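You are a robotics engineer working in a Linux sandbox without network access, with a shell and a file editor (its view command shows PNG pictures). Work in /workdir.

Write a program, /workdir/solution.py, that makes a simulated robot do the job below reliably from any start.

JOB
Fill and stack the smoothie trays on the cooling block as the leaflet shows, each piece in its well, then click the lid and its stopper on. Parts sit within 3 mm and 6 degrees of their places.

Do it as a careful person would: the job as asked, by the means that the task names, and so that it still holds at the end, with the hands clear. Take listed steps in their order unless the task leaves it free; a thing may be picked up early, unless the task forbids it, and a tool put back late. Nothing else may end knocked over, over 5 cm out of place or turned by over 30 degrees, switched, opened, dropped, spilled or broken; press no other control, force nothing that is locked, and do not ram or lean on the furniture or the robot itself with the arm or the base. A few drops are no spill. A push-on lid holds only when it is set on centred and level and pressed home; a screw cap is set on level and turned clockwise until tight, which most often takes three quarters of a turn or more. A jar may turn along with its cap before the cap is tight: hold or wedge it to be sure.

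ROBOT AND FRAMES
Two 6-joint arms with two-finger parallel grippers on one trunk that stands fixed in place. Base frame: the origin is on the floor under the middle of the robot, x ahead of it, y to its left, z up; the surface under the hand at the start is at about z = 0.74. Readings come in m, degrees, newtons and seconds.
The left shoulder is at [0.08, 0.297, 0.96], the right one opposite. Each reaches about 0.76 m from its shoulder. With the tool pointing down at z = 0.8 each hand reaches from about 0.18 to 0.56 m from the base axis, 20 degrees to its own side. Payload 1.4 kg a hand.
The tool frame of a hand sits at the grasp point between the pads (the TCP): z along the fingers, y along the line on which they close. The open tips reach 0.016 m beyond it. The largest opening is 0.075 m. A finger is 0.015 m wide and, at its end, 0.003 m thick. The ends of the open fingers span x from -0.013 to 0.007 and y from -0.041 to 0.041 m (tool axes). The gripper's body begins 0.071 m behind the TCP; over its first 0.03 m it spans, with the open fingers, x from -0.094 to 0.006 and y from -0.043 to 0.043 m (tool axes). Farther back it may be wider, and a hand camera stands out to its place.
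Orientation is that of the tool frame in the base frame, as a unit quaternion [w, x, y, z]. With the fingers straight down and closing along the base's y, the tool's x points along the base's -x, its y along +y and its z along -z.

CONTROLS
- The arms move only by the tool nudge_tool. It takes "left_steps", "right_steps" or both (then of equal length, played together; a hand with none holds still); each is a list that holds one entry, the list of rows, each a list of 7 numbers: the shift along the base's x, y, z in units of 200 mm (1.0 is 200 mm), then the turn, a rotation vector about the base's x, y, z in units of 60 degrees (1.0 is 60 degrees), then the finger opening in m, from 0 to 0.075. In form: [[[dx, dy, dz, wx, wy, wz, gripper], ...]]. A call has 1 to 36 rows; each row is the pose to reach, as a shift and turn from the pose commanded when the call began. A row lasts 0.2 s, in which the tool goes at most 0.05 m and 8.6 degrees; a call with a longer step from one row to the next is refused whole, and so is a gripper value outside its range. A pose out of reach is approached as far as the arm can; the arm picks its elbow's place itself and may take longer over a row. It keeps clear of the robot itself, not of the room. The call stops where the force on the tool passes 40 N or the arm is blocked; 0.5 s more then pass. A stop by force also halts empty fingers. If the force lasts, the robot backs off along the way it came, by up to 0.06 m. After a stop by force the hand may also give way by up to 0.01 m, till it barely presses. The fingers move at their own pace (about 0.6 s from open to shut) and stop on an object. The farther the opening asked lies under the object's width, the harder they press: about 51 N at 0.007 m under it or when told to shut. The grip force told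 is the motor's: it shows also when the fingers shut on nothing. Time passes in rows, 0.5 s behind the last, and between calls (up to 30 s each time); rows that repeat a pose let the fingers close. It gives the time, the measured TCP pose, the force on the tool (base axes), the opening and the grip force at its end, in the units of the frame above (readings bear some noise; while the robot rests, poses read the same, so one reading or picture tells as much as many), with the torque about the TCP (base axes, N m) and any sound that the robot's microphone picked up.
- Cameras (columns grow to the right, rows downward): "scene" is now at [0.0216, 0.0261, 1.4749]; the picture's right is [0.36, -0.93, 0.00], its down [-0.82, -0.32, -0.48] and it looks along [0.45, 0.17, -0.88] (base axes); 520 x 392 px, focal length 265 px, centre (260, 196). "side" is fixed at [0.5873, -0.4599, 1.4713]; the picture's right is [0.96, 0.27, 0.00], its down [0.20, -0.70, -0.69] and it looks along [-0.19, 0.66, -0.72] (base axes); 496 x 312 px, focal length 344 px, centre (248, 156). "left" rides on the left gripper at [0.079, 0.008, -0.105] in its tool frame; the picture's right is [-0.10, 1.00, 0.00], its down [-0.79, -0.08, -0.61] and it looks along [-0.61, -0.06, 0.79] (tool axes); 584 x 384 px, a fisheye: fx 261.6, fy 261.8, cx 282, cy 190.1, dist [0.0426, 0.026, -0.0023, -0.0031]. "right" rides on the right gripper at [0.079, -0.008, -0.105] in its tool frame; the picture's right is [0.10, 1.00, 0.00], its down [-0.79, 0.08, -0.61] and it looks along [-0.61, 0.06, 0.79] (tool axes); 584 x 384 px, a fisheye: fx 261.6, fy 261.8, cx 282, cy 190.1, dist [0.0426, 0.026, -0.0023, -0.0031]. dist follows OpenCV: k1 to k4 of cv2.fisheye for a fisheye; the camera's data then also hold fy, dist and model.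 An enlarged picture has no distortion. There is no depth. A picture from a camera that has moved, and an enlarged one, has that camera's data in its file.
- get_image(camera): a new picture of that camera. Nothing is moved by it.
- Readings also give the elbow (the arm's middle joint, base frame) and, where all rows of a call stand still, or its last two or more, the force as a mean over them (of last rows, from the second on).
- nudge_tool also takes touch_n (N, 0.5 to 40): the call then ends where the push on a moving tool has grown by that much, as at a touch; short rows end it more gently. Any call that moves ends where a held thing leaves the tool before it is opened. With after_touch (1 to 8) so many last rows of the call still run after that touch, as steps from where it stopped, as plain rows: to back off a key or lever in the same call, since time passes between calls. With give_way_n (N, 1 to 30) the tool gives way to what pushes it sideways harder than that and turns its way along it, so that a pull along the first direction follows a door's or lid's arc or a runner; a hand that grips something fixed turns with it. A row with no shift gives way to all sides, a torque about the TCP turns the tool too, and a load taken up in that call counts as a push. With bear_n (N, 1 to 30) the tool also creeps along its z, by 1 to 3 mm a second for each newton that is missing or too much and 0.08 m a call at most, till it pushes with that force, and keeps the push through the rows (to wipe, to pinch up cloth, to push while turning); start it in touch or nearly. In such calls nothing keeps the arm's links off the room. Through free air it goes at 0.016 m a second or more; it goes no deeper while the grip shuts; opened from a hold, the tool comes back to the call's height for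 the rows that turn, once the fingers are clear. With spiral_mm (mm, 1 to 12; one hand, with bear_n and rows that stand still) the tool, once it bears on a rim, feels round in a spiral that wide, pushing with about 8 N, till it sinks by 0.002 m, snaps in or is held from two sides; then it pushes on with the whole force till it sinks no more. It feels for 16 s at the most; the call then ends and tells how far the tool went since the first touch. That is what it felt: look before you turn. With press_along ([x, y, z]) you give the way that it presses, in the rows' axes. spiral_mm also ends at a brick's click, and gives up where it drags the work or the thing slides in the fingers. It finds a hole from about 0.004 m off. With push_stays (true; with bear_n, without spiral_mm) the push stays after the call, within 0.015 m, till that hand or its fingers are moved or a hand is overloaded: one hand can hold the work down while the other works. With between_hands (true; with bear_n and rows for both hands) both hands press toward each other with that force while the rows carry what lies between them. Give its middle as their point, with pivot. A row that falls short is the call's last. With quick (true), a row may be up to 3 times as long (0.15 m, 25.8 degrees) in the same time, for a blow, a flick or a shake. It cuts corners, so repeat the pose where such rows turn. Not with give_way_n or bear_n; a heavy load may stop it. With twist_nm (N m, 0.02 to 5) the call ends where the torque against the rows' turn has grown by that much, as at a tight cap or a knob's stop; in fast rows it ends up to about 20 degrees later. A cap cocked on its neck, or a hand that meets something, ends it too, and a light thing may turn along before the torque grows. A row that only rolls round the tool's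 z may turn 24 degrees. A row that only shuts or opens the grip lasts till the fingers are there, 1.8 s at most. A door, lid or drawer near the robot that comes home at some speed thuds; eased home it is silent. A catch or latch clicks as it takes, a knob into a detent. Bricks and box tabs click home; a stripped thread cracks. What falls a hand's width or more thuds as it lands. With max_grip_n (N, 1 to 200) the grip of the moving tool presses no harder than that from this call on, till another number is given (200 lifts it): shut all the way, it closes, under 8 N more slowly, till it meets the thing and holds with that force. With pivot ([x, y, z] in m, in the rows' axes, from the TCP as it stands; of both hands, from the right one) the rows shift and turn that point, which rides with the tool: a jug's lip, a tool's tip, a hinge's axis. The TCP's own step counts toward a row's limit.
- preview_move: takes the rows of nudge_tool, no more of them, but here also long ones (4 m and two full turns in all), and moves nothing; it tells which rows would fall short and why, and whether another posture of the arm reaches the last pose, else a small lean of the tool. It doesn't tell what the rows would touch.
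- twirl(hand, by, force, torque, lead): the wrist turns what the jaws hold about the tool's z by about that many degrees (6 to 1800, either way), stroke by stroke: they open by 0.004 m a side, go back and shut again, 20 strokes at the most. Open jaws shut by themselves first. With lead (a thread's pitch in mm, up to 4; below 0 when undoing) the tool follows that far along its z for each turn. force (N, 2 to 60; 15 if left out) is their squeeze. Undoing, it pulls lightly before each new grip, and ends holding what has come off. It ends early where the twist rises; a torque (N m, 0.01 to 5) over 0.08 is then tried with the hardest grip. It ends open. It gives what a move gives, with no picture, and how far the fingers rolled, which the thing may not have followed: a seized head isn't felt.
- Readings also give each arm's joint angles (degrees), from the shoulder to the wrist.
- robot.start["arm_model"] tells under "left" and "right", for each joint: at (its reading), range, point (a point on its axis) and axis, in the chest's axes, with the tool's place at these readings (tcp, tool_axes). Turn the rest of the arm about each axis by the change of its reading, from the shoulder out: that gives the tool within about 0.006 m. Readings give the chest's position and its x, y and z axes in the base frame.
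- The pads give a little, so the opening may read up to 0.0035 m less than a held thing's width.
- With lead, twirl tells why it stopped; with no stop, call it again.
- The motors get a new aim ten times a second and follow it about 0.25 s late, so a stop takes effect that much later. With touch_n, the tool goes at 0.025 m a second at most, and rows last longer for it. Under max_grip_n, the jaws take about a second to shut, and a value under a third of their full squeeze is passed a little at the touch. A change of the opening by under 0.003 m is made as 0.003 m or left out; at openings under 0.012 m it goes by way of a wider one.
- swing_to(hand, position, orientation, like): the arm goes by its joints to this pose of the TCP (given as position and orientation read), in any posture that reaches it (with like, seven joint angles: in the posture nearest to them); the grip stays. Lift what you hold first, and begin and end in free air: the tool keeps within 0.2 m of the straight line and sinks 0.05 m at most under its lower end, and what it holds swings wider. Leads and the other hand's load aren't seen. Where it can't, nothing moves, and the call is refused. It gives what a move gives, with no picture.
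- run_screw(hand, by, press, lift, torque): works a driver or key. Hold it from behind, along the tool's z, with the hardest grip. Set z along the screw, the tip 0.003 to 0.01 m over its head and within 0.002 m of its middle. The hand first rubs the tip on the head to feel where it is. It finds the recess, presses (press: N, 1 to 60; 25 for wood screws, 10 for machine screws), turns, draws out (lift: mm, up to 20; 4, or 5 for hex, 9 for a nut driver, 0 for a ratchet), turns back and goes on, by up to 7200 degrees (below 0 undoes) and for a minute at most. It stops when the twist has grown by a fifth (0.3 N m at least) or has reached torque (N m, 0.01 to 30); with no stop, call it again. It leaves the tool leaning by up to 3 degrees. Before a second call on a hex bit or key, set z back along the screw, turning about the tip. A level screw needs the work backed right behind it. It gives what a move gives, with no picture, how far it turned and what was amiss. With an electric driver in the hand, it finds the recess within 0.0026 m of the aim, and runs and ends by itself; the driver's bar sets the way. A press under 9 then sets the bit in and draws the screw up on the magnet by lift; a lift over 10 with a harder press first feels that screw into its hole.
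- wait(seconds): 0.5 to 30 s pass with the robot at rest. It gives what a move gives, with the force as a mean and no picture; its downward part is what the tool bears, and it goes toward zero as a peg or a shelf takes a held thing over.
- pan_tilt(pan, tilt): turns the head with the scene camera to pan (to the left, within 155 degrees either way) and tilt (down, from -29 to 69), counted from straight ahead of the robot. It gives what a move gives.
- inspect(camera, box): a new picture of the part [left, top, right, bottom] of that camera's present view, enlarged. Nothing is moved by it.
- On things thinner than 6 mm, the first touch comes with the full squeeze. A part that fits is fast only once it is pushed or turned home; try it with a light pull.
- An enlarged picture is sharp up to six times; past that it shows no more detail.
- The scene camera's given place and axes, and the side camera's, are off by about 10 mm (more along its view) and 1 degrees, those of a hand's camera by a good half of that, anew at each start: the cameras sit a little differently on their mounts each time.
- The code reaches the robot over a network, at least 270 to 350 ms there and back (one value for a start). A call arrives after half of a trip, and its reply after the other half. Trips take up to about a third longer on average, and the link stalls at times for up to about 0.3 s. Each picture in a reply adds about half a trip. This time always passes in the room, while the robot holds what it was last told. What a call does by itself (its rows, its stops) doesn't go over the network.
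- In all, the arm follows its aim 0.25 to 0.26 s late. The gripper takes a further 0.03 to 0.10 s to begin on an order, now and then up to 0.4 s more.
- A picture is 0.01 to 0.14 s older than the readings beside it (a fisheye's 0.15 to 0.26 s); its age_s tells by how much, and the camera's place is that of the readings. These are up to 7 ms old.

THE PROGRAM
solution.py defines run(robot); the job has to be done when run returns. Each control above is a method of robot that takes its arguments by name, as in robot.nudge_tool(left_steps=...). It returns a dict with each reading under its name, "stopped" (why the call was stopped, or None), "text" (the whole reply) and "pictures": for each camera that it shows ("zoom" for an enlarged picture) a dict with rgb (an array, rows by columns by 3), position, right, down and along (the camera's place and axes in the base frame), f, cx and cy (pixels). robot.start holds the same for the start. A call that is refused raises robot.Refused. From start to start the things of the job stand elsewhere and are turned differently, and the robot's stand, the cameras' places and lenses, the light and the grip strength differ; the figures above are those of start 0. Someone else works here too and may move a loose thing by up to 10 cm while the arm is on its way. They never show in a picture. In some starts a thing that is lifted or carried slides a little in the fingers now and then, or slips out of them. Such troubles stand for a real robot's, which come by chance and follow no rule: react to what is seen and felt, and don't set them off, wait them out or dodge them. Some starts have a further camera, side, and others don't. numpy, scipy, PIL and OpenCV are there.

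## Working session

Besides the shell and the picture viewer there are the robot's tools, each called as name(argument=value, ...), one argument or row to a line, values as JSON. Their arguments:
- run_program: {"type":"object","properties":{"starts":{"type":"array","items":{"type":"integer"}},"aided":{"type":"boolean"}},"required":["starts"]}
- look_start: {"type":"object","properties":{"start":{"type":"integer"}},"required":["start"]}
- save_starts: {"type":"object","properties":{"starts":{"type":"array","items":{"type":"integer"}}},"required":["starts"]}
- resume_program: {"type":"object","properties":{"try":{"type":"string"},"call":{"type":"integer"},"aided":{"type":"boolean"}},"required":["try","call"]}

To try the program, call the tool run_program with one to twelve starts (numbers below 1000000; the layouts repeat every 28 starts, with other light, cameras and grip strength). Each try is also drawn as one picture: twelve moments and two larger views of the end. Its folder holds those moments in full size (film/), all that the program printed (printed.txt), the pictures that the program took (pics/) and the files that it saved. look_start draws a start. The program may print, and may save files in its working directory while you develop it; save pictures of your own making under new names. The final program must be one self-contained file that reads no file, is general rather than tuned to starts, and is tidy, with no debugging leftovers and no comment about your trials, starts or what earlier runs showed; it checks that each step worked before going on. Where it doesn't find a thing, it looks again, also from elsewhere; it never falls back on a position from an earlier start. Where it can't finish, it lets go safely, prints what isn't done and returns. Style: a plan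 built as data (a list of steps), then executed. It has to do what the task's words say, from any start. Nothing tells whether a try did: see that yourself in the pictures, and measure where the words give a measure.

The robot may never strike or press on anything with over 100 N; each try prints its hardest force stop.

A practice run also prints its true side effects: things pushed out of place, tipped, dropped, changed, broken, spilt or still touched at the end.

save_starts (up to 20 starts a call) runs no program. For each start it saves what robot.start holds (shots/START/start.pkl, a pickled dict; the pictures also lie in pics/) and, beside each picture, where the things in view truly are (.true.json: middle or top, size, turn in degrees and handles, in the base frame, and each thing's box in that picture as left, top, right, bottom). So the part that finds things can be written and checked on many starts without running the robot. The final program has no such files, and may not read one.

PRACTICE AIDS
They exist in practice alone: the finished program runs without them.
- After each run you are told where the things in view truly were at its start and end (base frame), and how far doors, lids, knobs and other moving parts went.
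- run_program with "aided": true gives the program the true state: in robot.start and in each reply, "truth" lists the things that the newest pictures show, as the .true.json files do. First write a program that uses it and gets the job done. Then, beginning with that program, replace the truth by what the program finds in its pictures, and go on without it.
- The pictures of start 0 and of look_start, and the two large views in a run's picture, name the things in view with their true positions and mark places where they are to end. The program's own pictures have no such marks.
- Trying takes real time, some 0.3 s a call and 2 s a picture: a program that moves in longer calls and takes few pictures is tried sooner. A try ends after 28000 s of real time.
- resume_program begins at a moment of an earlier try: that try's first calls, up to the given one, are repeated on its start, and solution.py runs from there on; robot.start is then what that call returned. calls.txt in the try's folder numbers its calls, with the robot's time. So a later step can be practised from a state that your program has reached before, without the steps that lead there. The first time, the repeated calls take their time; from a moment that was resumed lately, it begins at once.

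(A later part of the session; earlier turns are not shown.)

```bash
cd /workdir; python3 -c "
import numpy,scipy,cv2,PIL;print(numpy.__version__,scipy.__version__,cv2.__version__,PIL.__version__)"; python3 -c "import torch" ; python3 -c "import sklearn"; python3 -c "import matplotlib"; which gcc g++ cc
mkdir -p tools v; cat > tools/summ.py <<'E'
import json,glob,pickle,sys
for s in sorted(int(p.split('/')[1]) for p in glob.glob('shots/*')):
    d=pickle.load(open(f'shots/{s}/start.pkl','rb'))
    th={}
    for f in glob.glob(f'shots/{s}/pics/*.true.json'):
        for t in json.load(open(f))['things']:
            th[(t['name'],tuple(t.get('centre',t.get('top'))))]=t
    print('==',s,list(d['pictures']),d['left_position'],d['right_position'],d['chest position'],d['head pan, tilt'])
    cnt={}
    for k,t in sorted(th.items()):
        if any(w in k[0] for w in('tray','block','lid','stopper')):
            print('   ',k[0],k[1],t['size'],t['yaw'],t['foot_top_z'],[a for a in t if a not in('name','centre','size','yaw','tilt','foot_top_z','box')])
        else: cnt.setdefault((k[0],tuple(t['size'])),[]).append(t['tilt'])
    print('   ',cnt)
E
python3 tools/summ.py
```

```text
2.3.5 1.16.1 4.12.0 12.3.0
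== 0 ['scene', 'right', 'left', 'side'] [0.2996, 0.2592, 0.9954] [0.2681, -0.0583, 0.9635] [-0.0001, 0.0001, 0.96] [21.1, 61.2]
    cooling block (0.481, 0.289, 0.755) [0.18, 0.125, 0.03] 6.0 [0.74, 0.77] []
    green freezer tray (0.49, 0.482, 0.768) [0.18, 0.125, 0.036] 0.0 [0.75, 0.786] []
    pink freezer tray (0.365, 0.67, 0.768) [0.18, 0.125, 0.036] -90.0 [0.75, 0.786] []
    yellow freezer tray (0.525, 0.67, 0.768) [0.18, 0.125, 0.036] -90.0 [0.75, 0.786] []
    {('banana round', (0.031, 0.031, 0.02)): [0, 0, 0, 0, 0, 0], ('brazil nut', (0.04, 0.02, 0.016)): [0, 0], ('dried apricot', (0.031, 0.031, 0.016)): [34, 0], ('large date', (0.04, 0.02, 0.016)): [0, 0]}
== 1 ['scene', 'right', 'left', 'side'] [0.3349, 0.2084, 0.9622] [0.2944, -0.4169, 1.0051] [-0.0, -0.0001, 0.9601] [30.2, 67.7]
    cooling block (0.485, 0.276, 0.755) [0.18, 0.125, 0.03] -94.0 [0.74, 0.77] []
    green freezer tray (0.484, 0.479, 0.768) [0.18, 0.125, 0.036] 2.0 [0.75, 0.786] []
    pink freezer tray (0.351, 0.704, 0.768) [0.18, 0.125, 0.036] -78.0 [0.75, 0.786] []
    yellow freezer tray (0.58, 0.669, 0.768) [0.18, 0.125, 0.036] -119.0 [0.75, 0.786] []
    {('banana round', (0.031, 0.031, 0.02)): [0, 0, 0, 0, 0, 0], ('brazil nut', (0.04, 0.02, 0.016)): [0, 36], ('dried apricot', (0.031, 0.031, 0.016)): [38, 0], ('large date', (0.04, 0.02, 0.016)): [0, 0]}
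== 2 ['scene', 'right', 'left', 'side'] [0.3484, 0.1884, 0.9618] [0.2667, -0.4571, 1.0147] [-0.0002, 0.0, 0.9601] [1.8, 58.2]
    cooling block (0.48, 0.178, 0.755) [0.18, 0.125, 0.03] -89.0 [0.74, 0.77] []
    green freezer tray (0.393, 0.363, 0.768) [0.18, 0.125, 0.036] -8.0 [0.75, 0.786] []
    pink freezer tray (0.415, 0.57, 0.768) [0.18, 0.125, 0.036] -90.0 [0.75, 0.786] []
    yellow freezer tray (0.575, 0.57, 0.768) [0.18, 0.125, 0.036] -90.0 [0.75, 0.786] []
    {('banana round', (0.031, 0.031, 0.02)): [0, 0, 0, 0, 0, 0], ('brazil nut', (0.04, 0.02, 0.016)): [0, 0], ('dried apricot', (0.031, 0.031, 0.016)): [28, 0], ('large date', (0.04, 0.02, 0.016)): [0, 0]}
== 3 ['scene', 'right', 'left', 'side'] [0.3436, 0.1982, 0.9635] [0.2664, -0.4508, 1.0048] [-0.0002, -0.0, 0.9602] [17.7, 67.6]
    cooling block (0.449, 0.176, 0.755) [0.18, 0.125, 0.03] 176.0 [0.74, 0.77] []
    green freezer tray (0.49, 0.382, 0.768) [0.18, 0.125, 0.036] 0.0 [0.75, 0.786] []
    pink freezer tray (0.325, 0.633, 0.768) [0.18, 0.125, 0.036] -81.0 [0.75, 0.786] []
    yellow freezer tray (0.564, 0.562, 0.768) [0.18, 0.125, 0.036] 164.0 [0.75, 0.786] []
    {('banana round', (0.031, 0.031, 0.02)): [26, 0, 0, 0, 0, 0], ('brazil nut', (0.04, 0.02, 0.016)): [0, 0], ('dried apricot', (0.031, 0.031, 0.016)): [0, 0], ('large date', (0.04, 0.02, 0.016)): [0, 0]}
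== 4 ['scene', 'right', 'left', 'side'] [0.2672, 0.0614, 0.9887] [0.2884, -0.1671, 0.9862] [-0.0003, 0.0002, 0.96] [15.6, 59.9]
    cooling block (0.511, 0.139, 0.755) [0.18, 0.125, 0.03] -29.0 [0.74, 0.77] []
    green freezer tray (0.54, 0.332, 0.768) [0.18, 0.125, 0.036] 0.0 [0.75, 0.786] []
    pink freezer tray (0.377, 0.515, 0.768) [0.18, 0.125, 0.036] -99.0 [0.75, 0.786] []
    yellow freezer tray (0.619, 0.513, 0.768) [0.18, 0.125, 0.036] 74.0 [0.75, 0.786] []
    {('banana round', (0.031, 0.031, 0.02)): [29, 0, 0, 0, 0, 0], ('brazil nut', (0.04, 0.02, 0.016)): [0, 0], ('dried apricot', (0.031, 0.031, 0.016)): [0, 0], ('large date', (0.04, 0.02, 0.016)): [0, 0]}
== 5 ['scene', 'right', 'left', 'side'] [0.2818, 0.1782, 1.0241] [0.2913, -0.4108, 0.9621] [-0.0, -0.0002, 0.9599] [25.8, 61.6]
    cooling block (0.511, 0.287, 0.755) [0.18, 0.125, 0.03] -179.0 [0.74, 0.77] []
    green freezer tray (0.531, 0.441, 0.768) [0.18, 0.125, 0.036] -8.0 [0.75, 0.786] []
    pink freezer tray (0.432, 0.673, 0.768) [0.18, 0.125, 0.036] 109.0 [0.75, 0.786] []
    yellow freezer tray (0.636, 0.669, 0.768) [0.18, 0.125, 0.036] -121.0 [0.75, 0.786] []
    {('banana round', (0.031, 0.031, 0.02)): [25, 0, 0, 0, 0, 0], ('brazil nut', (0.04, 0.02, 0.016)): [0, 0], ('dried apricot', (0.031, 0.031, 0.016)): [40, 0], ('large date', (0.04, 0.02, 0.016)): [0, 0]}
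== 6 ['scene', 'right', 'left', 'side'] [0.2622, 0.0811, 0.993] [0.3409, -0.1972, 0.9629] [0.0, -0.0, 0.9601] [19.0, 64.4]
    cooling block (0.339, 0.123, 0.755) [0.18, 0.125, 0.03] -170.0 [0.74, 0.77] []
    green freezer tray (0.417, 0.315, 0.768) [0.18, 0.125, 0.036] 0.0 [0.75, 0.786] []
    pink freezer tray (0.293, 0.504, 0.768) [0.18, 0.125, 0.036] -90.0 [0.75, 0.786] []
    yellow freezer tray (0.453, 0.503, 0.768) [0.18, 0.125, 0.036] -90.0 [0.75, 0.786] []
    {('banana round', (0.031, 0.031, 0.02)): [0, 0, 0, 0, 0, 0], ('brazil nut', (0.04, 0.02, 0.016)): [0, 0], ('dried apricot', (0.031, 0.031, 0.016)): [25, 0], ('large date', (0.04, 0.02, 0.016)): [0, 0]}
== 7 ['scene', 'right', 'left', 'side'] [0.2731, 0.1913, 1.0262] [0.2563, -0.0859, 1.0144] [-0.0001, 0.0001, 0.9599] [15.2, 60.1]
    cooling block (0.534, 0.237, 0.755) [0.18, 0.125, 0.03] -83.0 [0.74, 0.77] []
    green freezer tray (0.54, 0.432, 0.768) [0.18, 0.125, 0.036] 0.0 [0.75, 0.786] []
    pink freezer tray (0.415, 0.62, 0.768) [0.18, 0.125, 0.036] -90.0 [0.75, 0.786] []
    yellow freezer tray (0.616, 0.614, 0.768) [0.18, 0.125, 0.036] 155.0 [0.75, 0.786] []
    {('banana round', (0.031, 0.031, 0.02)): [0, 0, 0, 0, 0, 0], ('brazil nut', (0.04, 0.02, 0.016)): [64, 0], ('dried apricot', (0.031, 0.031, 0.016)): [0, 0], ('large date', (0.04, 0.02, 0.016)): [0, 0]}
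== 8 ['scene', 'right', 'left', 'side'] [0.3192, 0.2346, 0.9625] [0.2709, -0.0445, 0.9627] [0.0, -0.0, 0.9601] [33.2, 63.9]
    cooling block (0.426, 0.282, 0.755) [0.18, 0.125, 0.03] 100.0 [0.74, 0.77] []
    green freezer tray (0.332, 0.494, 0.768) [0.18, 0.125, 0.036] 0.0 [0.75, 0.786] []
    pink freezer tray (0.297, 0.706, 0.768) [0.18, 0.125, 0.036] -72.0 [0.75, 0.786] []
    yellow freezer tray (0.475, 0.67, 0.768) [0.18, 0.125, 0.036] -90.0 [0.75, 0.786] []
    {('banana round', (0.031, 0.031, 0.02)): [79, 0, 0, 0, 0, 0], ('brazil nut', (0.04, 0.02, 0.016)): [0, 0], ('dried apricot', (0.031, 0.031, 0.016)): [36, 0], ('large date', (0.04, 0.02, 0.016)): [0, 0]}
== 9 ['scene', 'right', 'left', 'side'] [0.3507, 0.1882, 0.9653] [0.2865, -0.4267, 1.0001] [-0.0001, 0.0001, 0.9601] [20.0, 53.7]
    cooling block (0.553, 0.241, 0.755) [0.18, 0.125, 0.03] -97.0 [0.74, 0.77] []
    green freezer tray (0.54, 0.432, 0.768) [0.18, 0.125, 0.036] 0.0 [0.75, 0.786] []
    pink freezer tray (0.415, 0.62, 0.768) [0.18, 0.125, 0.036] -90.0 [0.75, 0.786] []
    yellow freezer tray (0.575, 0.62, 0.768) [0.18, 0.125, 0.036] -90.0 [0.75, 0.786] []
    {('banana round', (0.031, 0.031, 0.02)): [0, 0, 0, 0, 0, 0], ('brazil nut', (0.04, 0.02, 0.016)): [0, 0], ('dried apricot', (0.031, 0.031, 0.016)): [0, 0], ('large date', (0.04, 0.02, 0.016)): [0, 0]}
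== 10 ['scene', 'right', 'left', 'side'] [0.3087, 0.1177, 0.9648] [0.3069, -0.1307, 1.0074] [-0.0, -0.0, 0.96] [17.3, 61.6]
    cooling block (0.432, 0.194, 0.755) [0.18, 0.125, 0.03] -6.0 [0.74, 0.77] []
    green freezer tray (0.43, 0.376, 0.768) [0.18, 0.125, 0.036] -1.0 [0.75, 0.786] []
    pink freezer tray (0.263, 0.449, 0.768) [0.18, 0.125, 0.036] -92.0 [0.75, 0.786] []
    yellow freezer tray (0.469, 0.563, 0.768) [0.18, 0.125, 0.036] -91.0 [0.75, 0.786] []
    {('banana round', (0.031, 0.031, 0.02)): [101, 0, 0, 0, 0, 0], ('brazil nut', (0.04, 0.02, 0.016)): [0, 0], ('dried apricot', (0.031, 0.031, 0.016)): [0, 0], ('large date', (0.04, 0.02, 0.016)): [0, 0]}
== 11 ['scene', 'right', 'left', 'side'] [0.3023, 0.1359, 0.9636] [0.3467, -0.1898, 0.9627] [-0.0001, -0.0001, 0.9602] [24.9, 53.4]
    cooling block (0.488, 0.183, 0.755) [0.18, 0.125, 0.03] 99.0 [0.74, 0.77] []
    green freezer tray (0.484, 0.385, 0.768) [0.18, 0.125, 0.036] 1.0 [0.75, 0.786] []
    pink freezer tray (0.464, 0.566, 0.768) [0.18, 0.125, 0.036] -90.0 [0.75, 0.786] []
    yellow freezer tray (0.624, 0.566, 0.768) [0.18, 0.125, 0.036] -90.0 [0.75, 0.786] []
    {('banana round', (0.031, 0.031, 0.02)): [25, 0, 0, 0, 0, 0], ('brazil nut', (0.04, 0.02, 0.016)): [0, 0], ('dried apricot', (0.031, 0.031, 0.016)): [0, 0], ('large date', (0.04, 0.02, 0.016)): [0, 0]}
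== 12 ['scene', 'right', 'left', 'side'] [0.3216, 0.2287, 1.0106] [0.2666, -0.0575, 1.0062] [-0.0001, 0.0001, 0.96] [23.5, 64.3]
    cooling block (0.331, 0.264, 0.755) [0.18, 0.125, 0.03] 177.0 [0.74, 0.77] []
    green freezer tray (0.403, 0.443, 0.768) [0.18, 0.125, 0.036] -9.0 [0.75, 0.786] []
    pink freezer tray (0.304, 0.648, 0.768) [0.18, 0.125, 0.036] -92.0 [0.75, 0.786] []
    yellow freezer tray (0.464, 0.644, 0.768) [0.18, 0.125, 0.036] -92.0 [0.75, 0.786] []
    {('banana round', (0.031, 0.031, 0.02)): [24, 0, 0, 0, 0, 0], ('brazil nut', (0.04, 0.02, 0.016)): [0, 64], ('dried apricot', (0.031, 0.031, 0.016)): [0, 0], ('large date', (0.04, 0.02, 0.016)): [0, 0]}
== 13 ['scene', 'right', 'left', 'side'] [0.3131, 0.1161, 0.9927] [0.2689, -0.4542, 1.0167] [-0.0001, 0.0001, 0.9601] [4.7, 52.2]
    cooling block (0.515, 0.194, 0.755) [0.18, 0.125, 0.03] -88.0 [0.74, 0.77] []
    green freezer tray (0.54, 0.382, 0.768) [0.18, 0.125, 0.036] 0.0 [0.75, 0.786] []
    pink freezer tray (0.415, 0.57, 0.768) [0.18, 0.125, 0.036] -90.0 [0.75, 0.786] []
    yellow freezer tray (0.575, 0.57, 0.768) [0.18, 0.125, 0.036] -90.0 [0.75, 0.786] []
    {('banana round', (0.031, 0.031, 0.02)): [0, 0, 0, 0, 0, 0], ('brazil nut', (0.04, 0.02, 0.016)): [0, 0], ('dried apricot', (0.031, 0.031, 0.016)): [0, 0], ('large date', (0.04, 0.02, 0.016)): [0, 0]}
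== 14 ['scene', 'right', 'left', 'side'] [0.3098, 0.1188, 0.9641] [0.3044, -0.1337, 1.0077] [-0.0001, -0.0, 0.9599] [13.3, 60.0]
    cooling block (0.534, 0.189, 0.755) [0.18, 0.125, 0.03] 160.0 [0.74, 0.77] []
    green freezer tray (0.536, 0.399, 0.768) [0.18, 0.125, 0.036] -2.0 [0.75, 0.786] []
    pink freezer tray (0.415, 0.57, 0.768) [0.18, 0.125, 0.036] -90.0 [0.75, 0.786] []
    yellow freezer tray (0.575, 0.57, 0.768) [0.18, 0.125, 0.036] -90.0 [0.75, 0.786] []
    {('banana round', (0.031, 0.031, 0.02)): [26, 0, 0, 0, 0, 0], ('brazil nut', (0.04, 0.02, 0.016)): [0, 0], ('dried apricot', (0.031, 0.031, 0.016)): [0, 0], ('large date', (0.04, 0.02, 0.016)): [0, 0]}
== 15 ['scene', 'right', 'left', 'side'] [0.2706, 0.0421, 0.9651] [0.3104, -0.2434, 0.9625] [0.0, 0.0001, 0.9601] [5.1, 61.7]
    cooling block (0.456, 0.102, 0.755) [0.18, 0.125, 0.03] -178.0 [0.74, 0.77] []
    green freezer tray (0.49, 0.282, 0.768) [0.18, 0.125, 0.036] 0.0 [0.75, 0.786] []
    pink freezer tray (0.356, 0.532, 0.768) [0.18, 0.125, 0.036] -72.0 [0.75, 0.786] []
    yellow freezer tray (0.525, 0.47, 0.768) [0.18, 0.125, 0.036] -90.0 [0.75, 0.786] []
    {('banana round', (0.031, 0.031, 0.02)): [25, 0, 0, 0, 0, 0], ('brazil nut', (0.04, 0.02, 0.016)): [0, 0], ('dried apricot', (0.031, 0.031, 0.016)): [22, 0], ('large date', (0.04, 0.02, 0.016)): [0, 0]}
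== 16 ['scene', 'right', 'left', 'side'] [0.2715, 0.0248, 0.9652] [0.2943, -0.2644, 0.963] [-0.0, 0.0, 0.96] [21.9, 56.2]
    cooling block (0.347, 0.09, 0.755) [0.18, 0.125, 0.03] 18.0 [0.74, 0.77] []
    green freezer tray (0.44, 0.282, 0.768) [0.18, 0.125, 0.036] 0.0 [0.75, 0.786] []
    pink freezer tray (0.315, 0.47, 0.768) [0.18, 0.125, 0.036] -90.0 [0.75, 0.786] []
    yellow freezer tray (0.523, 0.47, 0.768) [0.18, 0.125, 0.036] -14.0 [0.75, 0.786] []
    {('banana round', (0.031, 0.031, 0.02)): [0, 0, 0, 0, 0, 0], ('brazil nut', (0.04, 0.02, 0.016)): [0, 0], ('dried apricot', (0.031, 0.031, 0.016)): [0, 0], ('large date', (0.04, 0.02, 0.016)): [0, 0]}
== 17 ['scene', 'right', 'left', 'side'] [0.2634, 0.0611, 0.9648] [0.2787, -0.1824, 1.012] [0.0001, -0.0, 0.9597] [24.1, 58.1]
    cooling block (0.431, 0.138, 0.755) [0.18, 0.125, 0.03] -78.0 [0.74, 0.77] []
    green freezer tray (0.421, 0.34, 0.768) [0.18, 0.125, 0.036] -3.0 [0.75, 0.786] []
    pink freezer tray (0.306, 0.534, 0.768) [0.18, 0.125, 0.036] -93.0 [0.75, 0.786] []
    yellow freezer tray (0.484, 0.522, 0.768) [0.18, 0.125, 0.036] -2.0 [0.75, 0.786] []
    {('banana round', (0.031, 0.031, 0.02)): [0, 0, 0, 0, 0, 0], ('brazil nut', (0.04, 0.02, 0.016)): [0, 0], ('dried apricot', (0.031, 0.031, 0.016)): [0, 0], ('large date', (0.04, 0.02, 0.016)): [0, 0]}
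== 18 ['scene', 'right', 'left', 'side'] [0.3152, 0.1004, 0.9653] [0.3068, -0.1316, 0.9962] [-0.0, 0.0001, 0.9601] [16.9, 61.7]
    cooling block (0.396, 0.142, 0.755) [0.18, 0.125, 0.03] -162.0 [0.74, 0.77] []
    green freezer tray (0.49, 0.332, 0.768) [0.18, 0.125, 0.036] 0.0 [0.75, 0.786] []
    pink freezer tray (0.365, 0.52, 0.768) [0.18, 0.125, 0.036] -90.0 [0.75, 0.786] []
    yellow freezer tray (0.621, 0.516, 0.766) [0.18, 0.125, 0.036] 78.0 [0.739, 0.793] []
    {('banana round', (0.031, 0.031, 0.02)): [30, 0, 0, 0, 0, 0], ('brazil nut', (0.04, 0.02, 0.016)): [0, 0], ('dried apricot', (0.031, 0.031, 0.016)): [36, 0], ('large date', (0.04, 0.02, 0.016)): [0, 0]}
== 19 ['scene', 'right', 'left', 'side'] [0.3714, 0.1992, 0.9635] [0.2846, -0.4288, 0.9873] [-0.0001, -0.0001, 0.9601] [26.1, 63.3]
    cooling block (0.43, 0.225, 0.755) [0.18, 0.125, 0.03] 178.0 [0.74, 0.77] []
    green freezer tray (0.47, 0.41, 0.768) [0.18, 0.125, 0.036] 25.0 [0.75, 0.786] []
    pink freezer tray (0.46, 0.647, 0.768) [0.18, 0.125, 0.036] -89.0 [0.75, 0.786] []
    yellow freezer tray (0.652, 0.622, 0.768) [0.18, 0.125, 0.036] -35.0 [0.75, 0.786] []
    {('banana round', (0.031, 0.031, 0.02)): [24, 0, 0, 0, 0, 0], ('brazil nut', (0.04, 0.02, 0.016)): [0, 0], ('dried apricot', (0.031, 0.031, 0.016)): [0, 0], ('large date', (0.04, 0.02, 0.016)): [0, 0]}
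== 20 ['scene', 'right', 'left', 'side'] [0.2879, 0.1697, 1.0039] [0.301, -0.1406, 0.9618] [0.0001, 0.0, 0.96] [19.7, 64.4]
    cooling block (0.405, 0.185, 0.755) [0.18, 0.125, 0.03] -88.0 [0.74, 0.77] []
    green freezer tray (0.44, 0.382, 0.768) [0.18, 0.125, 0.036] 0.0 [0.75, 0.786] []
    pink freezer tray (0.297, 0.626, 0.768) [0.18, 0.125, 0.036] -1.0 [0.75, 0.786] []
    yellow freezer tray (0.574, 0.572, 0.766) [0.18, 0.125, 0.036] -105.0 [0.739, 0.792] []
    {('banana round', (0.031, 0.031, 0.02)): [28, 0, 0, 0, 0, 0], ('brazil nut', (0.04, 0.02, 0.016)): [0, 0], ('dried apricot', (0.031, 0.031, 0.016)): [24, 0], ('large date', (0.04, 0.02, 0.016)): [0, 0]}
== 21 ['scene', 'right', 'left', 'side'] [0.2976, 0.1522, 0.9871] [0.3082, -0.1282, 1.0051] [-0.0001, -0.0001, 0.96] [10.3, 61.6]
    cooling block (0.459, 0.183, 0.755) [0.18, 0.125, 0.03] -88.0 [0.74, 0.77] []
    green freezer tray (0.488, 0.38, 0.768) [0.18, 0.125, 0.036] 1.0 [0.75, 0.786] []
    pink freezer tray (0.361, 0.567, 0.768) [0.18, 0.125, 0.036] -89.0 [0.75, 0.786] []
    yellow freezer tray (0.548, 0.569, 0.768) [0.18, 0.125, 0.036] 66.0 [0.75, 0.786] []
    {('banana round', (0.031, 0.031, 0.02)): [101, 0, 0, 0, 0, 0], ('brazil nut', (0.04, 0.02, 0.016)): [0, 0], ('dried apricot', (0.031, 0.031, 0.016)): [0, 0], ('large date', (0.04, 0.02, 0.016)): [116, 0]}
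== 22 ['scene', 'right', 'left', 'side'] [0.3166, 0.0995, 0.964] [0.3487, -0.1835, 0.9633] [-0.0001, 0.0, 0.9599] [19.5, 65.4]
    cooling block (0.382, 0.123, 0.755) [0.18, 0.125, 0.03] -167.0 [0.74, 0.77] []
    green freezer tray (0.406, 0.332, 0.768) [0.18, 0.125, 0.036] -168.0 [0.75, 0.786] []
    pink freezer tray (0.312, 0.519, 0.768) [0.18, 0.125, 0.036] -90.0 [0.75, 0.786] []
    yellow freezer tray (0.472, 0.518, 0.768) [0.18, 0.125, 0.036] -90.0 [0.75, 0.786] []
    {('banana round', (0.031, 0.031, 0.02)): [0, 0, 0, 0, 0, 0], ('brazil nut', (0.04, 0.02, 0.016)): [0, 0], ('dried apricot', (0.031, 0.031, 0.016)): [26, 0], ('large date', (0.04, 0.02, 0.016)): [0, 0]}
== 23 ['scene', 'right', 'left', 'side'] [0.3076, 0.1219, 0.9625] [0.3015, -0.1433, 0.962] [-0.0, -0.0001, 0.9601] [16.9, 62.6]
    cooling block (0.461, 0.185, 0.755) [0.18, 0.125, 0.03] -95.0 [0.74, 0.77] []
    green freezer tray (0.49, 0.382, 0.768) [0.18, 0.125, 0.036] 0.0 [0.75, 0.786] []
    pink freezer tray (0.337, 0.56, 0.768) [0.18, 0.125, 0.036] -74.0 [0.75, 0.786] []
    yellow freezer tray (0.525, 0.57, 0.768) [0.18, 0.125, 0.036] -90.0 [0.75, 0.786] []
    {('banana round', (0.031, 0.031, 0.02)): [27, 29, 0, 0, 30, 0], ('brazil nut', (0.04, 0.02, 0.016)): [0, 0], ('dried apricot', (0.031, 0.031, 0.016)): [24, 0], ('large date', (0.04, 0.02, 0.016)): [64, 0]}
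== 24 ['scene', 'right', 'left', 'side'] [0.3196, 0.0938, 0.9643] [0.303, -0.1364, 0.9858] [-0.0, 0.0001, 0.9601] [21.5, 63.5]
    cooling block (0.391, 0.153, 0.755) [0.18, 0.125, 0.03] 168.0 [0.74, 0.77] []
    green freezer tray (0.49, 0.332, 0.768) [0.18, 0.125, 0.036] 0.0 [0.75, 0.786] []
    pink freezer tray (0.352, 0.546, 0.768) [0.18, 0.125, 0.036] 177.0 [0.75, 0.786] []
    yellow freezer tray (0.525, 0.52, 0.768) [0.18, 0.125, 0.036] -90.0 [0.75, 0.786] []
    {('banana round', (0.031, 0.031, 0.02)): [25, 0, 0, 0, 0, 0], ('brazil nut', (0.04, 0.02, 0.016)): [17, 0], ('dried apricot', (0.031, 0.031, 0.016)): [0, 0], ('large date', (0.04, 0.02, 0.016)): [0, 0]}
== 25 ['scene', 'right', 'left', 'side'] [0.3663, 0.2741, 0.9626] [0.3203, -0.0853, 0.9632] [0.0, -0.0001, 0.9601] [27.6, 63.5]
    cooling block (0.463, 0.236, 0.755) [0.18, 0.125, 0.03] -87.0 [0.74, 0.77] []
    green freezer tray (0.407, 0.416, 0.768) [0.18, 0.125, 0.036] 175.0 [0.75, 0.786] []
    pink freezer tray (0.354, 0.625, 0.768) [0.18, 0.125, 0.036] -92.0 [0.75, 0.786] []
    yellow freezer tray (0.514, 0.621, 0.768) [0.18, 0.125, 0.036] -92.0 [0.75, 0.786] []
    {('banana round', (0.031, 0.031, 0.02)): [30, 0, 0, 0, 0, 0], ('brazil nut', (0.04, 0.02, 0.016)): [0, 0], ('dried apricot', (0.031, 0.031, 0.016)): [0, 0], ('large date', (0.04, 0.02, 0.016)): [0, 0]}
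== 26 ['scene', 'right', 'left', 'side'] [0.3076, 0.1242, 0.9891] [0.2537, -0.0988, 1.0105] [-0.0002, 0.0002, 0.9602] [18.2, 65.8]
    cooling block (0.443, 0.186, 0.755) [0.18, 0.125, 0.03] -151.0 [0.74, 0.77] []
    green freezer tray (0.44, 0.382, 0.768) [0.18, 0.125, 0.036] 0.0 [0.75, 0.786] []
    pink freezer tray (0.315, 0.57, 0.768) [0.18, 0.125, 0.036] -90.0 [0.75, 0.786] []
    yellow freezer tray (0.539, 0.569, 0.768) [0.18, 0.125, 0.036] 43.0 [0.75, 0.786] []
    {('banana round', (0.031, 0.031, 0.02)): [101, 101, 0, 0, 0, 0], ('brazil nut', (0.04, 0.02, 0.016)): [0, 116], ('dried apricot', (0.031, 0.031, 0.016)): [28, 0], ('large date', (0.04, 0.02, 0.016)): [0, 0]}
== 27 ['scene', 'right', 'left', 'side'] [0.2616, 0.0856, 1.0115] [0.3412, -0.1974, 0.9628] [-0.0002, -0.0001, 0.9598] [12.4, 61.2]
    cooling block (0.52, 0.118, 0.755) [0.18, 0.125, 0.03] 5.0 [0.74, 0.77] []
    green freezer tray (0.54, 0.332, 0.768) [0.18, 0.125, 0.036] 0.0 [0.75, 0.786] []
    pink freezer tray (0.415, 0.52, 0.768) [0.18, 0.125, 0.036] -90.0 [0.75, 0.786] []
    yellow freezer tray (0.66, 0.515, 0.768) [0.18, 0.125, 0.036] -36.0 [0.739, 0.796] []
    {('banana round', (0.031, 0.031, 0.02)): [0, 0, 0, 0, 0, 0], ('brazil nut', (0.04, 0.02, 0.016)): [0, 0], ('dried apricot', (0.031, 0.031, 0.016)): [0, 0], ('large date', (0.04, 0.02, 0.016)): [0, 0]}
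== 28 ['scene', 'right', 'left', 'side'] [0.3426, 0.2722, 0.9632] [0.2711, -0.0194, 0.9663] [-0.0002, 0.0001, 0.96] [21.9, 61.3]
    cooling block (0.481, 0.289, 0.755) [0.18, 0.125, 0.03] 6.0 [0.74, 0.77] []
    green freezer tray (0.49, 0.482, 0.768) [0.18, 0.125, 0.036] 0.0 [0.75, 0.786] []
    pink freezer tray (0.365, 0.67, 0.768) [0.18, 0.125, 0.036] -90.0 [0.75, 0.786] []
    yellow freezer tray (0.525, 0.67, 0.768) [0.18, 0.125, 0.036] -90.0 [0.75, 0.786] []
    {('banana round', (0.031, 0.031, 0.02)): [0, 0, 0, 0, 0, 0], ('brazil nut', (0.04, 0.02, 0.016)): [0, 0], ('dried apricot', (0.031, 0.031, 0.016)): [34, 0], ('large date', (0.04, 0.02, 0.016)): [0, 0]}
== 29 ['scene', 'right', 'left', 'side'] [0.3358, 0.2124, 0.9619] [0.2924, -0.4166, 0.9585] [-0.0002, -0.0001, 0.9599] [25.6, 63.3]
    cooling block (0.485, 0.276, 0.755) [0.18, 0.125, 0.03] -94.0 [0.74, 0.77] []
    green freezer tray (0.484, 0.479, 0.768) [0.18, 0.125, 0.036] 2.0 [0.75, 0.786] []
    pink freezer tray (0.352, 0.704, 0.768) [0.18, 0.125, 0.036] -78.0 [0.75, 0.786] []
    yellow freezer tray (0.58, 0.669, 0.768) [0.18, 0.125, 0.036] -119.0 [0.75, 0.786] []
    {('banana round', (0.031, 0.031, 0.02)): [0, 0, 0, 0, 0, 0], ('brazil nut', (0.04, 0.02, 0.016)): [0, 36], ('dried apricot', (0.031, 0.031, 0.016)): [38, 0], ('large date', (0.04, 0.02, 0.016)): [0, 0]}
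== 30 ['scene', 'right', 'left', 'side'] [0.3047, 0.1384, 0.9956] [0.2967, -0.1512, 1.0246] [0.0001, 0.0001, 0.96] [16.7, 61.4]
    cooling block (0.48, 0.178, 0.755) [0.18, 0.125, 0.03] -89.0 [0.74, 0.77] []
    green freezer tray (0.393, 0.363, 0.768) [0.18, 0.125, 0.036] -8.0 [0.75, 0.786] []
    pink freezer tray (0.415, 0.57, 0.768) [0.18, 0.125, 0.036] -90.0 [0.75, 0.786] []
    yellow freezer tray (0.575, 0.57, 0.768) [0.18, 0.125, 0.036] -90.0 [0.75, 0.786] []
    {('banana round', (0.031, 0.031, 0.02)): [0, 0, 0, 0, 0, 0], ('brazil nut', (0.04, 0.02, 0.016)): [0, 0], ('dried apricot', (0.031, 0.031, 0.016)): [28, 0], ('large date', (0.04, 0.02, 0.016)): [0, 0]}
== 31 ['scene', 'right', 'left', 'side'] [0.31, 0.1189, 0.9637] [0.3089, -0.1229, 1.0049] [0.0, 0.0001, 0.96] [23.4, 62.4]
    cooling block (0.449, 0.176, 0.755) [0.18, 0.125, 0.03] 176.0 [0.74, 0.77] []
    green freezer tray (0.49, 0.382, 0.768) [0.18, 0.125, 0.036] 0.0 [0.75, 0.786] []
    pink freezer tray (0.325, 0.633, 0.768) [0.18, 0.125, 0.036] -81.0 [0.75, 0.786] []
    yellow freezer tray (0.564, 0.562, 0.768) [0.18, 0.125, 0.036] 164.0 [0.75, 0.786] []
    {('banana round', (0.031, 0.031, 0.02)): [26, 0, 0, 0, 0, 0], ('brazil nut', (0.04, 0.02, 0.016)): [0, 0], ('dried apricot', (0.031, 0.031, 0.016)): [0, 0], ('large date', (0.04, 0.02, 0.016)): [0, 0]}
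== 56 ['scene', 'right', 'left', 'side'] [0.3173, 0.2369, 0.9628] [0.2719, -0.028, 0.9636] [0.0001, 0.0, 0.9601] [24.9, 61.8]
    cooling block (0.481, 0.289, 0.755) [0.18, 0.125, 0.03] 6.0 [0.74, 0.77] []
    green freezer tray (0.49, 0.482, 0.768) [0.18, 0.125, 0.036] 0.0 [0.75, 0.786] []
    pink freezer tray (0.365, 0.67, 0.768) [0.18, 0.125, 0.036] -90.0 [0.75, 0.786] []
    yellow freezer tray (0.525, 0.67, 0.768) [0.18, 0.125, 0.036] -90.0 [0.75, 0.786] []
    {('banana round', (0.031, 0.031, 0.02)): [0, 0, 0, 0, 0, 0], ('brazil nut', (0.04, 0.02, 0.016)): [0, 0], ('dried apricot', (0.031, 0.031, 0.016)): [34, 0], ('large date', (0.04, 0.02, 0.016)): [0, 0]}
== 57 ['scene', 'right', 'left', 'side'] [0.3137, 0.2416, 1.0166] [0.2913, -0.4158, 0.9592] [0.0001, -0.0, 0.9599] [30.9, 52.5]
    cooling block (0.485, 0.276, 0.755) [0.18, 0.125, 0.03] -94.0 [0.74, 0.77] []
    green freezer tray (0.484, 0.479, 0.768) [0.18, 0.125, 0.036] 2.0 [0.75, 0.786] []
    pink freezer tray (0.352, 0.704, 0.768) [0.18, 0.125, 0.036] -78.0 [0.75, 0.786] []
    yellow freezer tray (0.58, 0.669, 0.768) [0.18, 0.125, 0.036] -119.0 [0.75, 0.786] []
    {('banana round', (0.031, 0.031, 0.02)): [0, 0, 0, 0, 0, 0], ('brazil nut', (0.04, 0.02, 0.016)): [0, 36], ('dried apricot', (0.031, 0.031, 0.016)): [38, 0], ('large date', (0.04, 0.02, 0.016)): [0, 0]}
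== 84 ['scene', 'right', 'left', 'side'] [0.3128, 0.2422, 0.963] [0.2986, -0.3964, 0.9639] [-0.0001, 0.0001, 0.9602] [19.4, 62.2]
    cooling block (0.481, 0.289, 0.755) [0.18, 0.125, 0.03] 6.0 [0.74, 0.77] []
    green freezer tray (0.49, 0.482, 0.768) [0.18, 0.125, 0.036] 0.0 [0.75, 0.786] []
    pink freezer tray (0.365, 0.67, 0.768) [0.18, 0.125, 0.036] -90.0 [0.75, 0.786] []
    yellow freezer tray (0.525, 0.67, 0.768) [0.18, 0.125, 0.036] -90.0 [0.75, 0.786] []
    {('banana round', (0.031, 0.031, 0.02)): [0, 0, 0, 0, 0, 0], ('brazil nut', (0.04, 0.02, 0.016)): [0, 0], ('dried apricot', (0.031, 0.031, 0.016)): [34, 0], ('large date', (0.04, 0.02, 0.016)): [0, 0]}
== 85 ['scene', 'right', 'left', 'side'] [0.3402, 0.2002, 0.962] [0.2896, -0.4149, 0.961] [-0.0, 0.0001, 0.96] [20.3, 57.3]
    cooling block (0.485, 0.276, 0.755) [0.18, 0.125, 0.03] -94.0 [0.74, 0.77] []
    green freezer tray (0.484, 0.479, 0.768) [0.18, 0.125, 0.036] 2.0 [0.75, 0.786] []
    pink freezer tray (0.352, 0.704, 0.768) [0.18, 0.125, 0.036] -78.0 [0.75, 0.786] []
    yellow freezer tray (0.58, 0.669, 0.768) [0.18, 0.125, 0.036] -119.0 [0.75, 0.786] []
    {('banana round', (0.031, 0.031, 0.02)): [0, 0, 0, 0, 0, 0], ('brazil nut', (0.04, 0.02, 0.016)): [0, 36], ('dried apricot', (0.031, 0.031, 0.016)): [38, 0], ('large date', (0.04, 0.02, 0.016)): [0, 0]}Traceback (most recent call last):
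  File "<string>", line 1, in <module>
    import torch
ModuleNotFoundError: No module named 'torch'
Traceback (most recent call last):
  File "<string>", line 1, in <module>
    import sklearn
ModuleNotFoundError: No module named 'sklearn'
Traceback (most recent call last):
  File "<string>", line 1, in <module>
    import matplotlib
ModuleNotFoundError: No module named 'matplotlib'
which: no gcc in (/usr/local/sbin:/usr/local/bin:/usr/sbin:/usr/bin:/sbin:/bin)
which: no g++ in (/usr/local/sbin:/usr/local/bin:/usr/sbin:/usr/bin:/sbin:/bin)
which: no cc in (/usr/local/sbin:/usr/local/bin:/usr/sbin:/usr/bin:/sbin:/bin)
```

```bash
cd /workdir; cat > tools/mont.py <<'E'
import sys,cv2,numpy as np
def mont(files,out,cols,scale=1.0,labels=None):
    ims=[cv2.imread(f) if isinstance(f,str) else f for f in files]
    ims=[cv2.resize(i,None,fx=scale,fy=scale,interpolation=cv2.INTER_AREA if scale<1 else cv2.INTER_CUBIC) for i in ims]
    h=max(i.shape[0] for i in ims);w=max(i.shape[1] for i in ims)
    rows=-(-len(ims)//cols)
    M=np.zeros((rows*h,cols*w,3),np.uint8)
    for k,i in enumerate(ims):
        y,x=k//cols*h,k%cols*w
        M[y:y+i.shape[0],x:x+i.shape[1]]=i
        l=labels[k] if labels else (files[k][-28:] if isinstance(files[k],str) else str(k))
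        cv2.putText(M,l,(x+3,y+12),0,0.4,(0,0,0),3);cv2.putText(M,l,(x+3,y+12),0,0.4,(0,255,255),1)
    cv2.imwrite(out,M)
if __name__=='__main__':
    mont(sys.argv[4:],sys.argv[1],int(sys.argv[2]),float(sys.argv[3]))
E
python3 tools/mont.py v/a.png 3 1.0 shots/{1,2,3,4,5,6,7,8,9}/pics/000_scene.png
cat > solution.py <<'E'
import numpy as np
def run(robot):
    s=robot.start
    L=np.array(s['left_position']);R=np.array(s['right_position'])
    dl=np.array([0.12,0.62,1.0])-L; dr=np.array([0.15,-0.55,1.0])-R
    n=16
    r=robot.nudge_tool(left_steps=[[list(dl*(i+1)/n/0.2)+[0,0,(i+1)/n,0.075] for i in range(n)]],right_steps=[[list(dr*(i+1)/n/0.2)+[0,0,-(i+1)/n,0.075] for i in range(n)]])
    print(r['text'], r.keys(), r['pictures'].keys())
    r=robot.pan_tilt(pan=22,tilt=50)
    print(r['text'], r.keys(), r['pictures'].keys())
    r=robot.get_image(camera='scene')
    print(r['text'])
    for box in ([190,60,370,240],[220,90,310,160],[220,150,310,220],[100,150,260,290],[260,180,420,320]):
        r=robot.inspect(camera='scene',box=box)
        print(r['text'],{k:{a:(b if a!='rgb' else b.shape) for a,b in v.items()} for k,v in r['pictures'].items()})
    r=robot.inspect(camera='left',box=[182,90,382,290])
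    print(r['text'],{k:{a:(b if a!='rgb' else b.shape) for a,b in v.items()} for k,v in r['pictures'].items()})
    r=robot.inspect(camera='left',box=[0,0,584,384])
    print(r['text'],{k:{a:(b if a!='rgb' else b.shape) for a,b in v.items()} for k,v in r['pictures'].items()})
    r=robot.inspect(camera='side',box=[240,40,350,165])
    r=robot.inspect(camera='side',box=[160,140,320,290])
    print(r.get('truth'))
E
```

```text
(no output)
```

View /workdir/v/a.png

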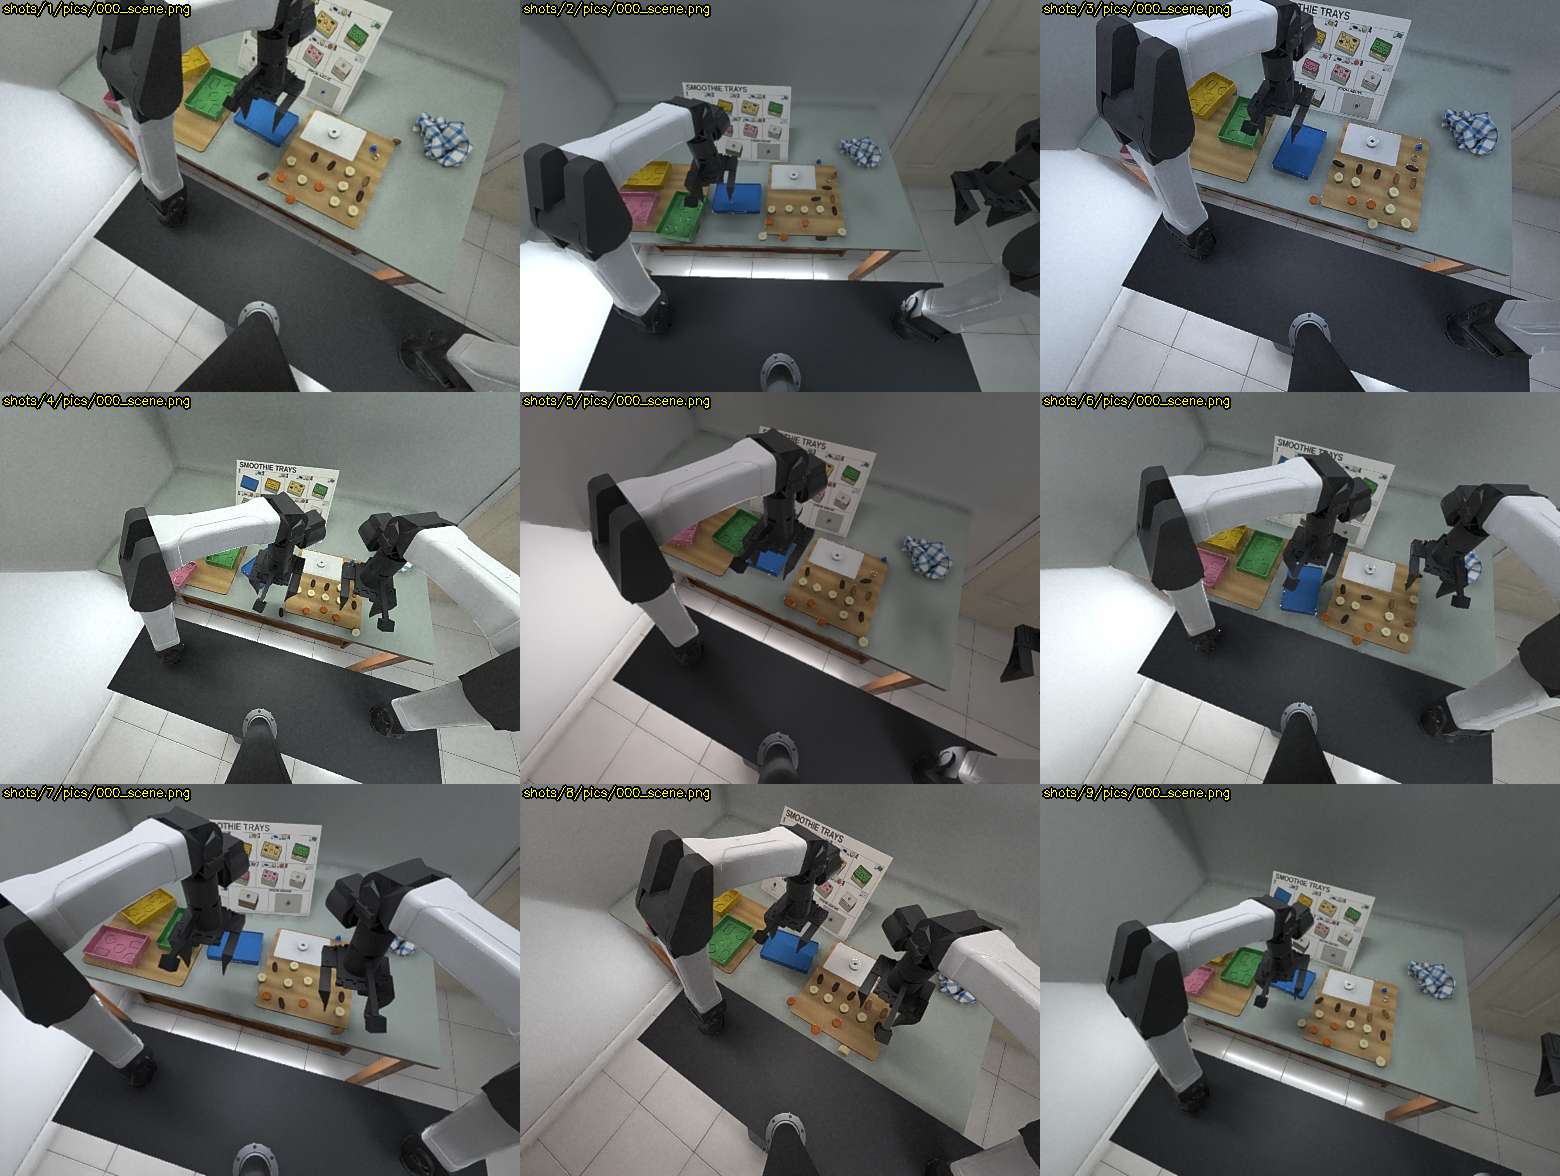

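run_program(
  starts=[0],
  aided=true,
)

```text
start 0: the program ran to its end; ended at 12 s after 12 calls; force stops 0; side effects: none; picture: runs/004_start0/film.png
truly, at the start (base frame, m): cooling block middle [0.481, 0.289, 0.755], turned 6.0 degrees; yellow freezer tray middle [0.525, 0.67, 0.768], turned -90.0 degrees; banana round middle [0.382, -0.037, 0.76], turned 10.0 degrees; banana round middle [0.379, 0.021, 0.76], turned 13.0 degrees; banana round middle [0.433, 0.181, 0.75], turned 22.0 degrees; large date middle [0.577, -0.119, 0.758], turned -48.0 degrees; large date middle [0.435, 0.077, 0.758], turned 0.0 degrees; green freezer tray middle [0.49, 0.482, 0.768], turned 0.0 degrees; banana round middle [0.373, 0.18, 0.75], turned 97.0 degrees; dried apricot middle [0.275, -0.037, 0.752], turned -99.0 degrees; banana round middle [0.326, -0.09, 0.76], turned -16.0 degrees; brazil nut middle [0.433, 0.032, 0.758], turned 80.0 degrees; brazil nut middle [0.445, -0.025, 0.758], turned -106.0 degrees; pink freezer tray middle [0.365, 0.67, 0.768], turned -90.0 degrees; dried apricot middle [0.285, 0.185, 0.748], turned -95.0 degrees; banana round middle [0.326, -0.034, 0.76], turned -11.0 degrees
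truly, at the end (base frame, m): cooling block middle [0.481, 0.289, 0.755], turned 6.0 degrees; yellow freezer tray middle [0.525, 0.67, 0.768], turned -90.0 degrees; banana round middle [0.382, -0.037, 0.76], turned 10.0 degrees; banana round middle [0.379, 0.021, 0.76], turned 13.0 degrees; banana round middle [0.433, 0.181, 0.75], turned 22.0 degrees; large date middle [0.577, -0.119, 0.758], turned -48.0 degrees; large date middle [0.435, 0.077, 0.758], turned 0.0 degrees; green freezer tray middle [0.49, 0.482, 0.768], turned 0.0 degrees; banana round middle [0.373, 0.18, 0.75], turned 97.0 degrees; dried apricot middle [0.275, -0.037, 0.752], turned -99.0 degrees; banana round middle [0.326, -0.09, 0.76], turned -16.0 degrees; brazil nut middle [0.433, 0.032, 0.758], turned 80.0 degrees; brazil nut middle [0.445, -0.025, 0.758], turned -106.0 degrees; pink freezer tray middle [0.365, 0.67, 0.768], turned -90.0 degrees; dried apricot middle [0.285, 0.185, 0.748], turned -95.0 degrees; banana round middle [0.326, -0.034, 0.76], turned -11.0 degrees
1, 1.108 ]), 'right': array([-0.8086,  0.5882,  0.0154]), 'down': array([0.4703, 0.6303, 0.6178]), 'along': array([ 0.3537,  0.5067, -0.7863]), 'f': 136.2, 'cx': 291.8, 'cy': 291.8, 'age_s': 0.217, 'rgb': (584, 584, 3)}}
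[{'name': 'cooling block', 'centre': [0.481, 0.289, 0.755], 'size': [0.18, 0.125, 0.03], 'yaw': 6.0, 'tilt': 0, 'foot_top_z': [0.74, 0.77]}, {'name': 'yellow freezer tray', 'centre': [0.525, 0.67, 0.768], 'size': [0.18, 0.125, 0.036], 'yaw': -90.0, 'tilt': 0, 'foot_top_z': [0.75, 0.786]}, {'name': 'banana round', 'centre': [0.382, -0.037, 0.76], 'size': [0.031, 0.031, 0.02], 'yaw': 10.0, 'tilt': 0, 'foot_top_z': [0.75, 0.77]}, {'name': 'banana round', 'centre': [0.379, 0.021, 0.76], 'size': [0.031, 0.031, 0.02], 'yaw': 13.0, 'tilt': 0, 'foot_top_z': [0.75, 0.77]}, {'name': 'banana round', 'centre': [0.433, 0.181, 0.75], 'size': [0.031, 0.031, 0.02], 'yaw': 22.0, 'tilt': 0, 'foot_top_z': [0.74, 0.76]}, {'name': 'large date', 'centre': [0.577, -0.119, 0.758], 'size': [0.04, 0.02, 0.016], 'yaw': -48.0, 'tilt': 0, 'foot_top_z': [0.75, 0.766]}, {'name': 'large date', 'centre': [0.435, 0.077, 0.758], 'size': [0.04, 0.02, 0.016], 'yaw': 0.0, 'tilt': 0, 'foot_top_z': [0.75, 0.766]}, {'name': 'green freezer tray', 'centre': [0.49, 0.482, 0.768], 'size': [0.18, 0.125, 0.036], 'yaw': 0.0, 'tilt': 0, 'foot_top_z': [0.75, 0.786]}, {'name': 'banana round', 'centre': [0.373, 0.18, 0.75], 'size': [0.031, 0.031, 0.02], 'yaw': 97.0, 'tilt': 0, 'foot_top_z': [0.74, 0.76]}, {'name': 'dried apricot', 'centre': [0.275, -0.037, 0.752], 'size': [0.031, 0.031, 0.016], 'yaw': -99.0, 'tilt': 34, 'foot_top_z': [0.736, 0.769]}, {'name': 'banana round', 'centre': [0.326, -0.09, 0.76], 'size': [0.031, 0.031, 0.02], 'yaw': -16.0, 'tilt': 0, 'foot_top_z': [0.75, 0.77]}, {'name': 'brazil nut', 'centre': [0.433, 0.032, 0.758], 'size': [0.04, 0.02, 0.016], 'yaw': 80.0, 'tilt': 0, 'foot_top_z': [0.75, 0.766]}, {'name': 'brazil nut', 'centre': [0.445, -0.025, 0.758], 'size': [0.04, 0.02, 0.016], 'yaw': -106.0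, 'tilt': 0, 'foot_top_z': [0.75, 0.766]}, {'name': 'pink freezer tray', 'centre': [0.365, 0.67, 0.768], 'size': [0.18, 0.125, 0.036], 'yaw': -90.0, 'tilt': 0, 'foot_top_z': [0.75, 0.786]}, {'name': 'dried apricot', 'centre': [0.285, 0.185, 0.748], 'size': [0.031, 0.031, 0.016], 'yaw': -95.0, 'tilt': 0, 'foot_top_z': [0.74, 0.756]}, {'name': 'banana round', 'centre': [0.326, -0.034, 0.76], 'size': [0.031, 0.031, 0.02], 'yaw': -11.0, 'tilt': 0, 'foot_top_z': [0.75, 0.77]}]
```

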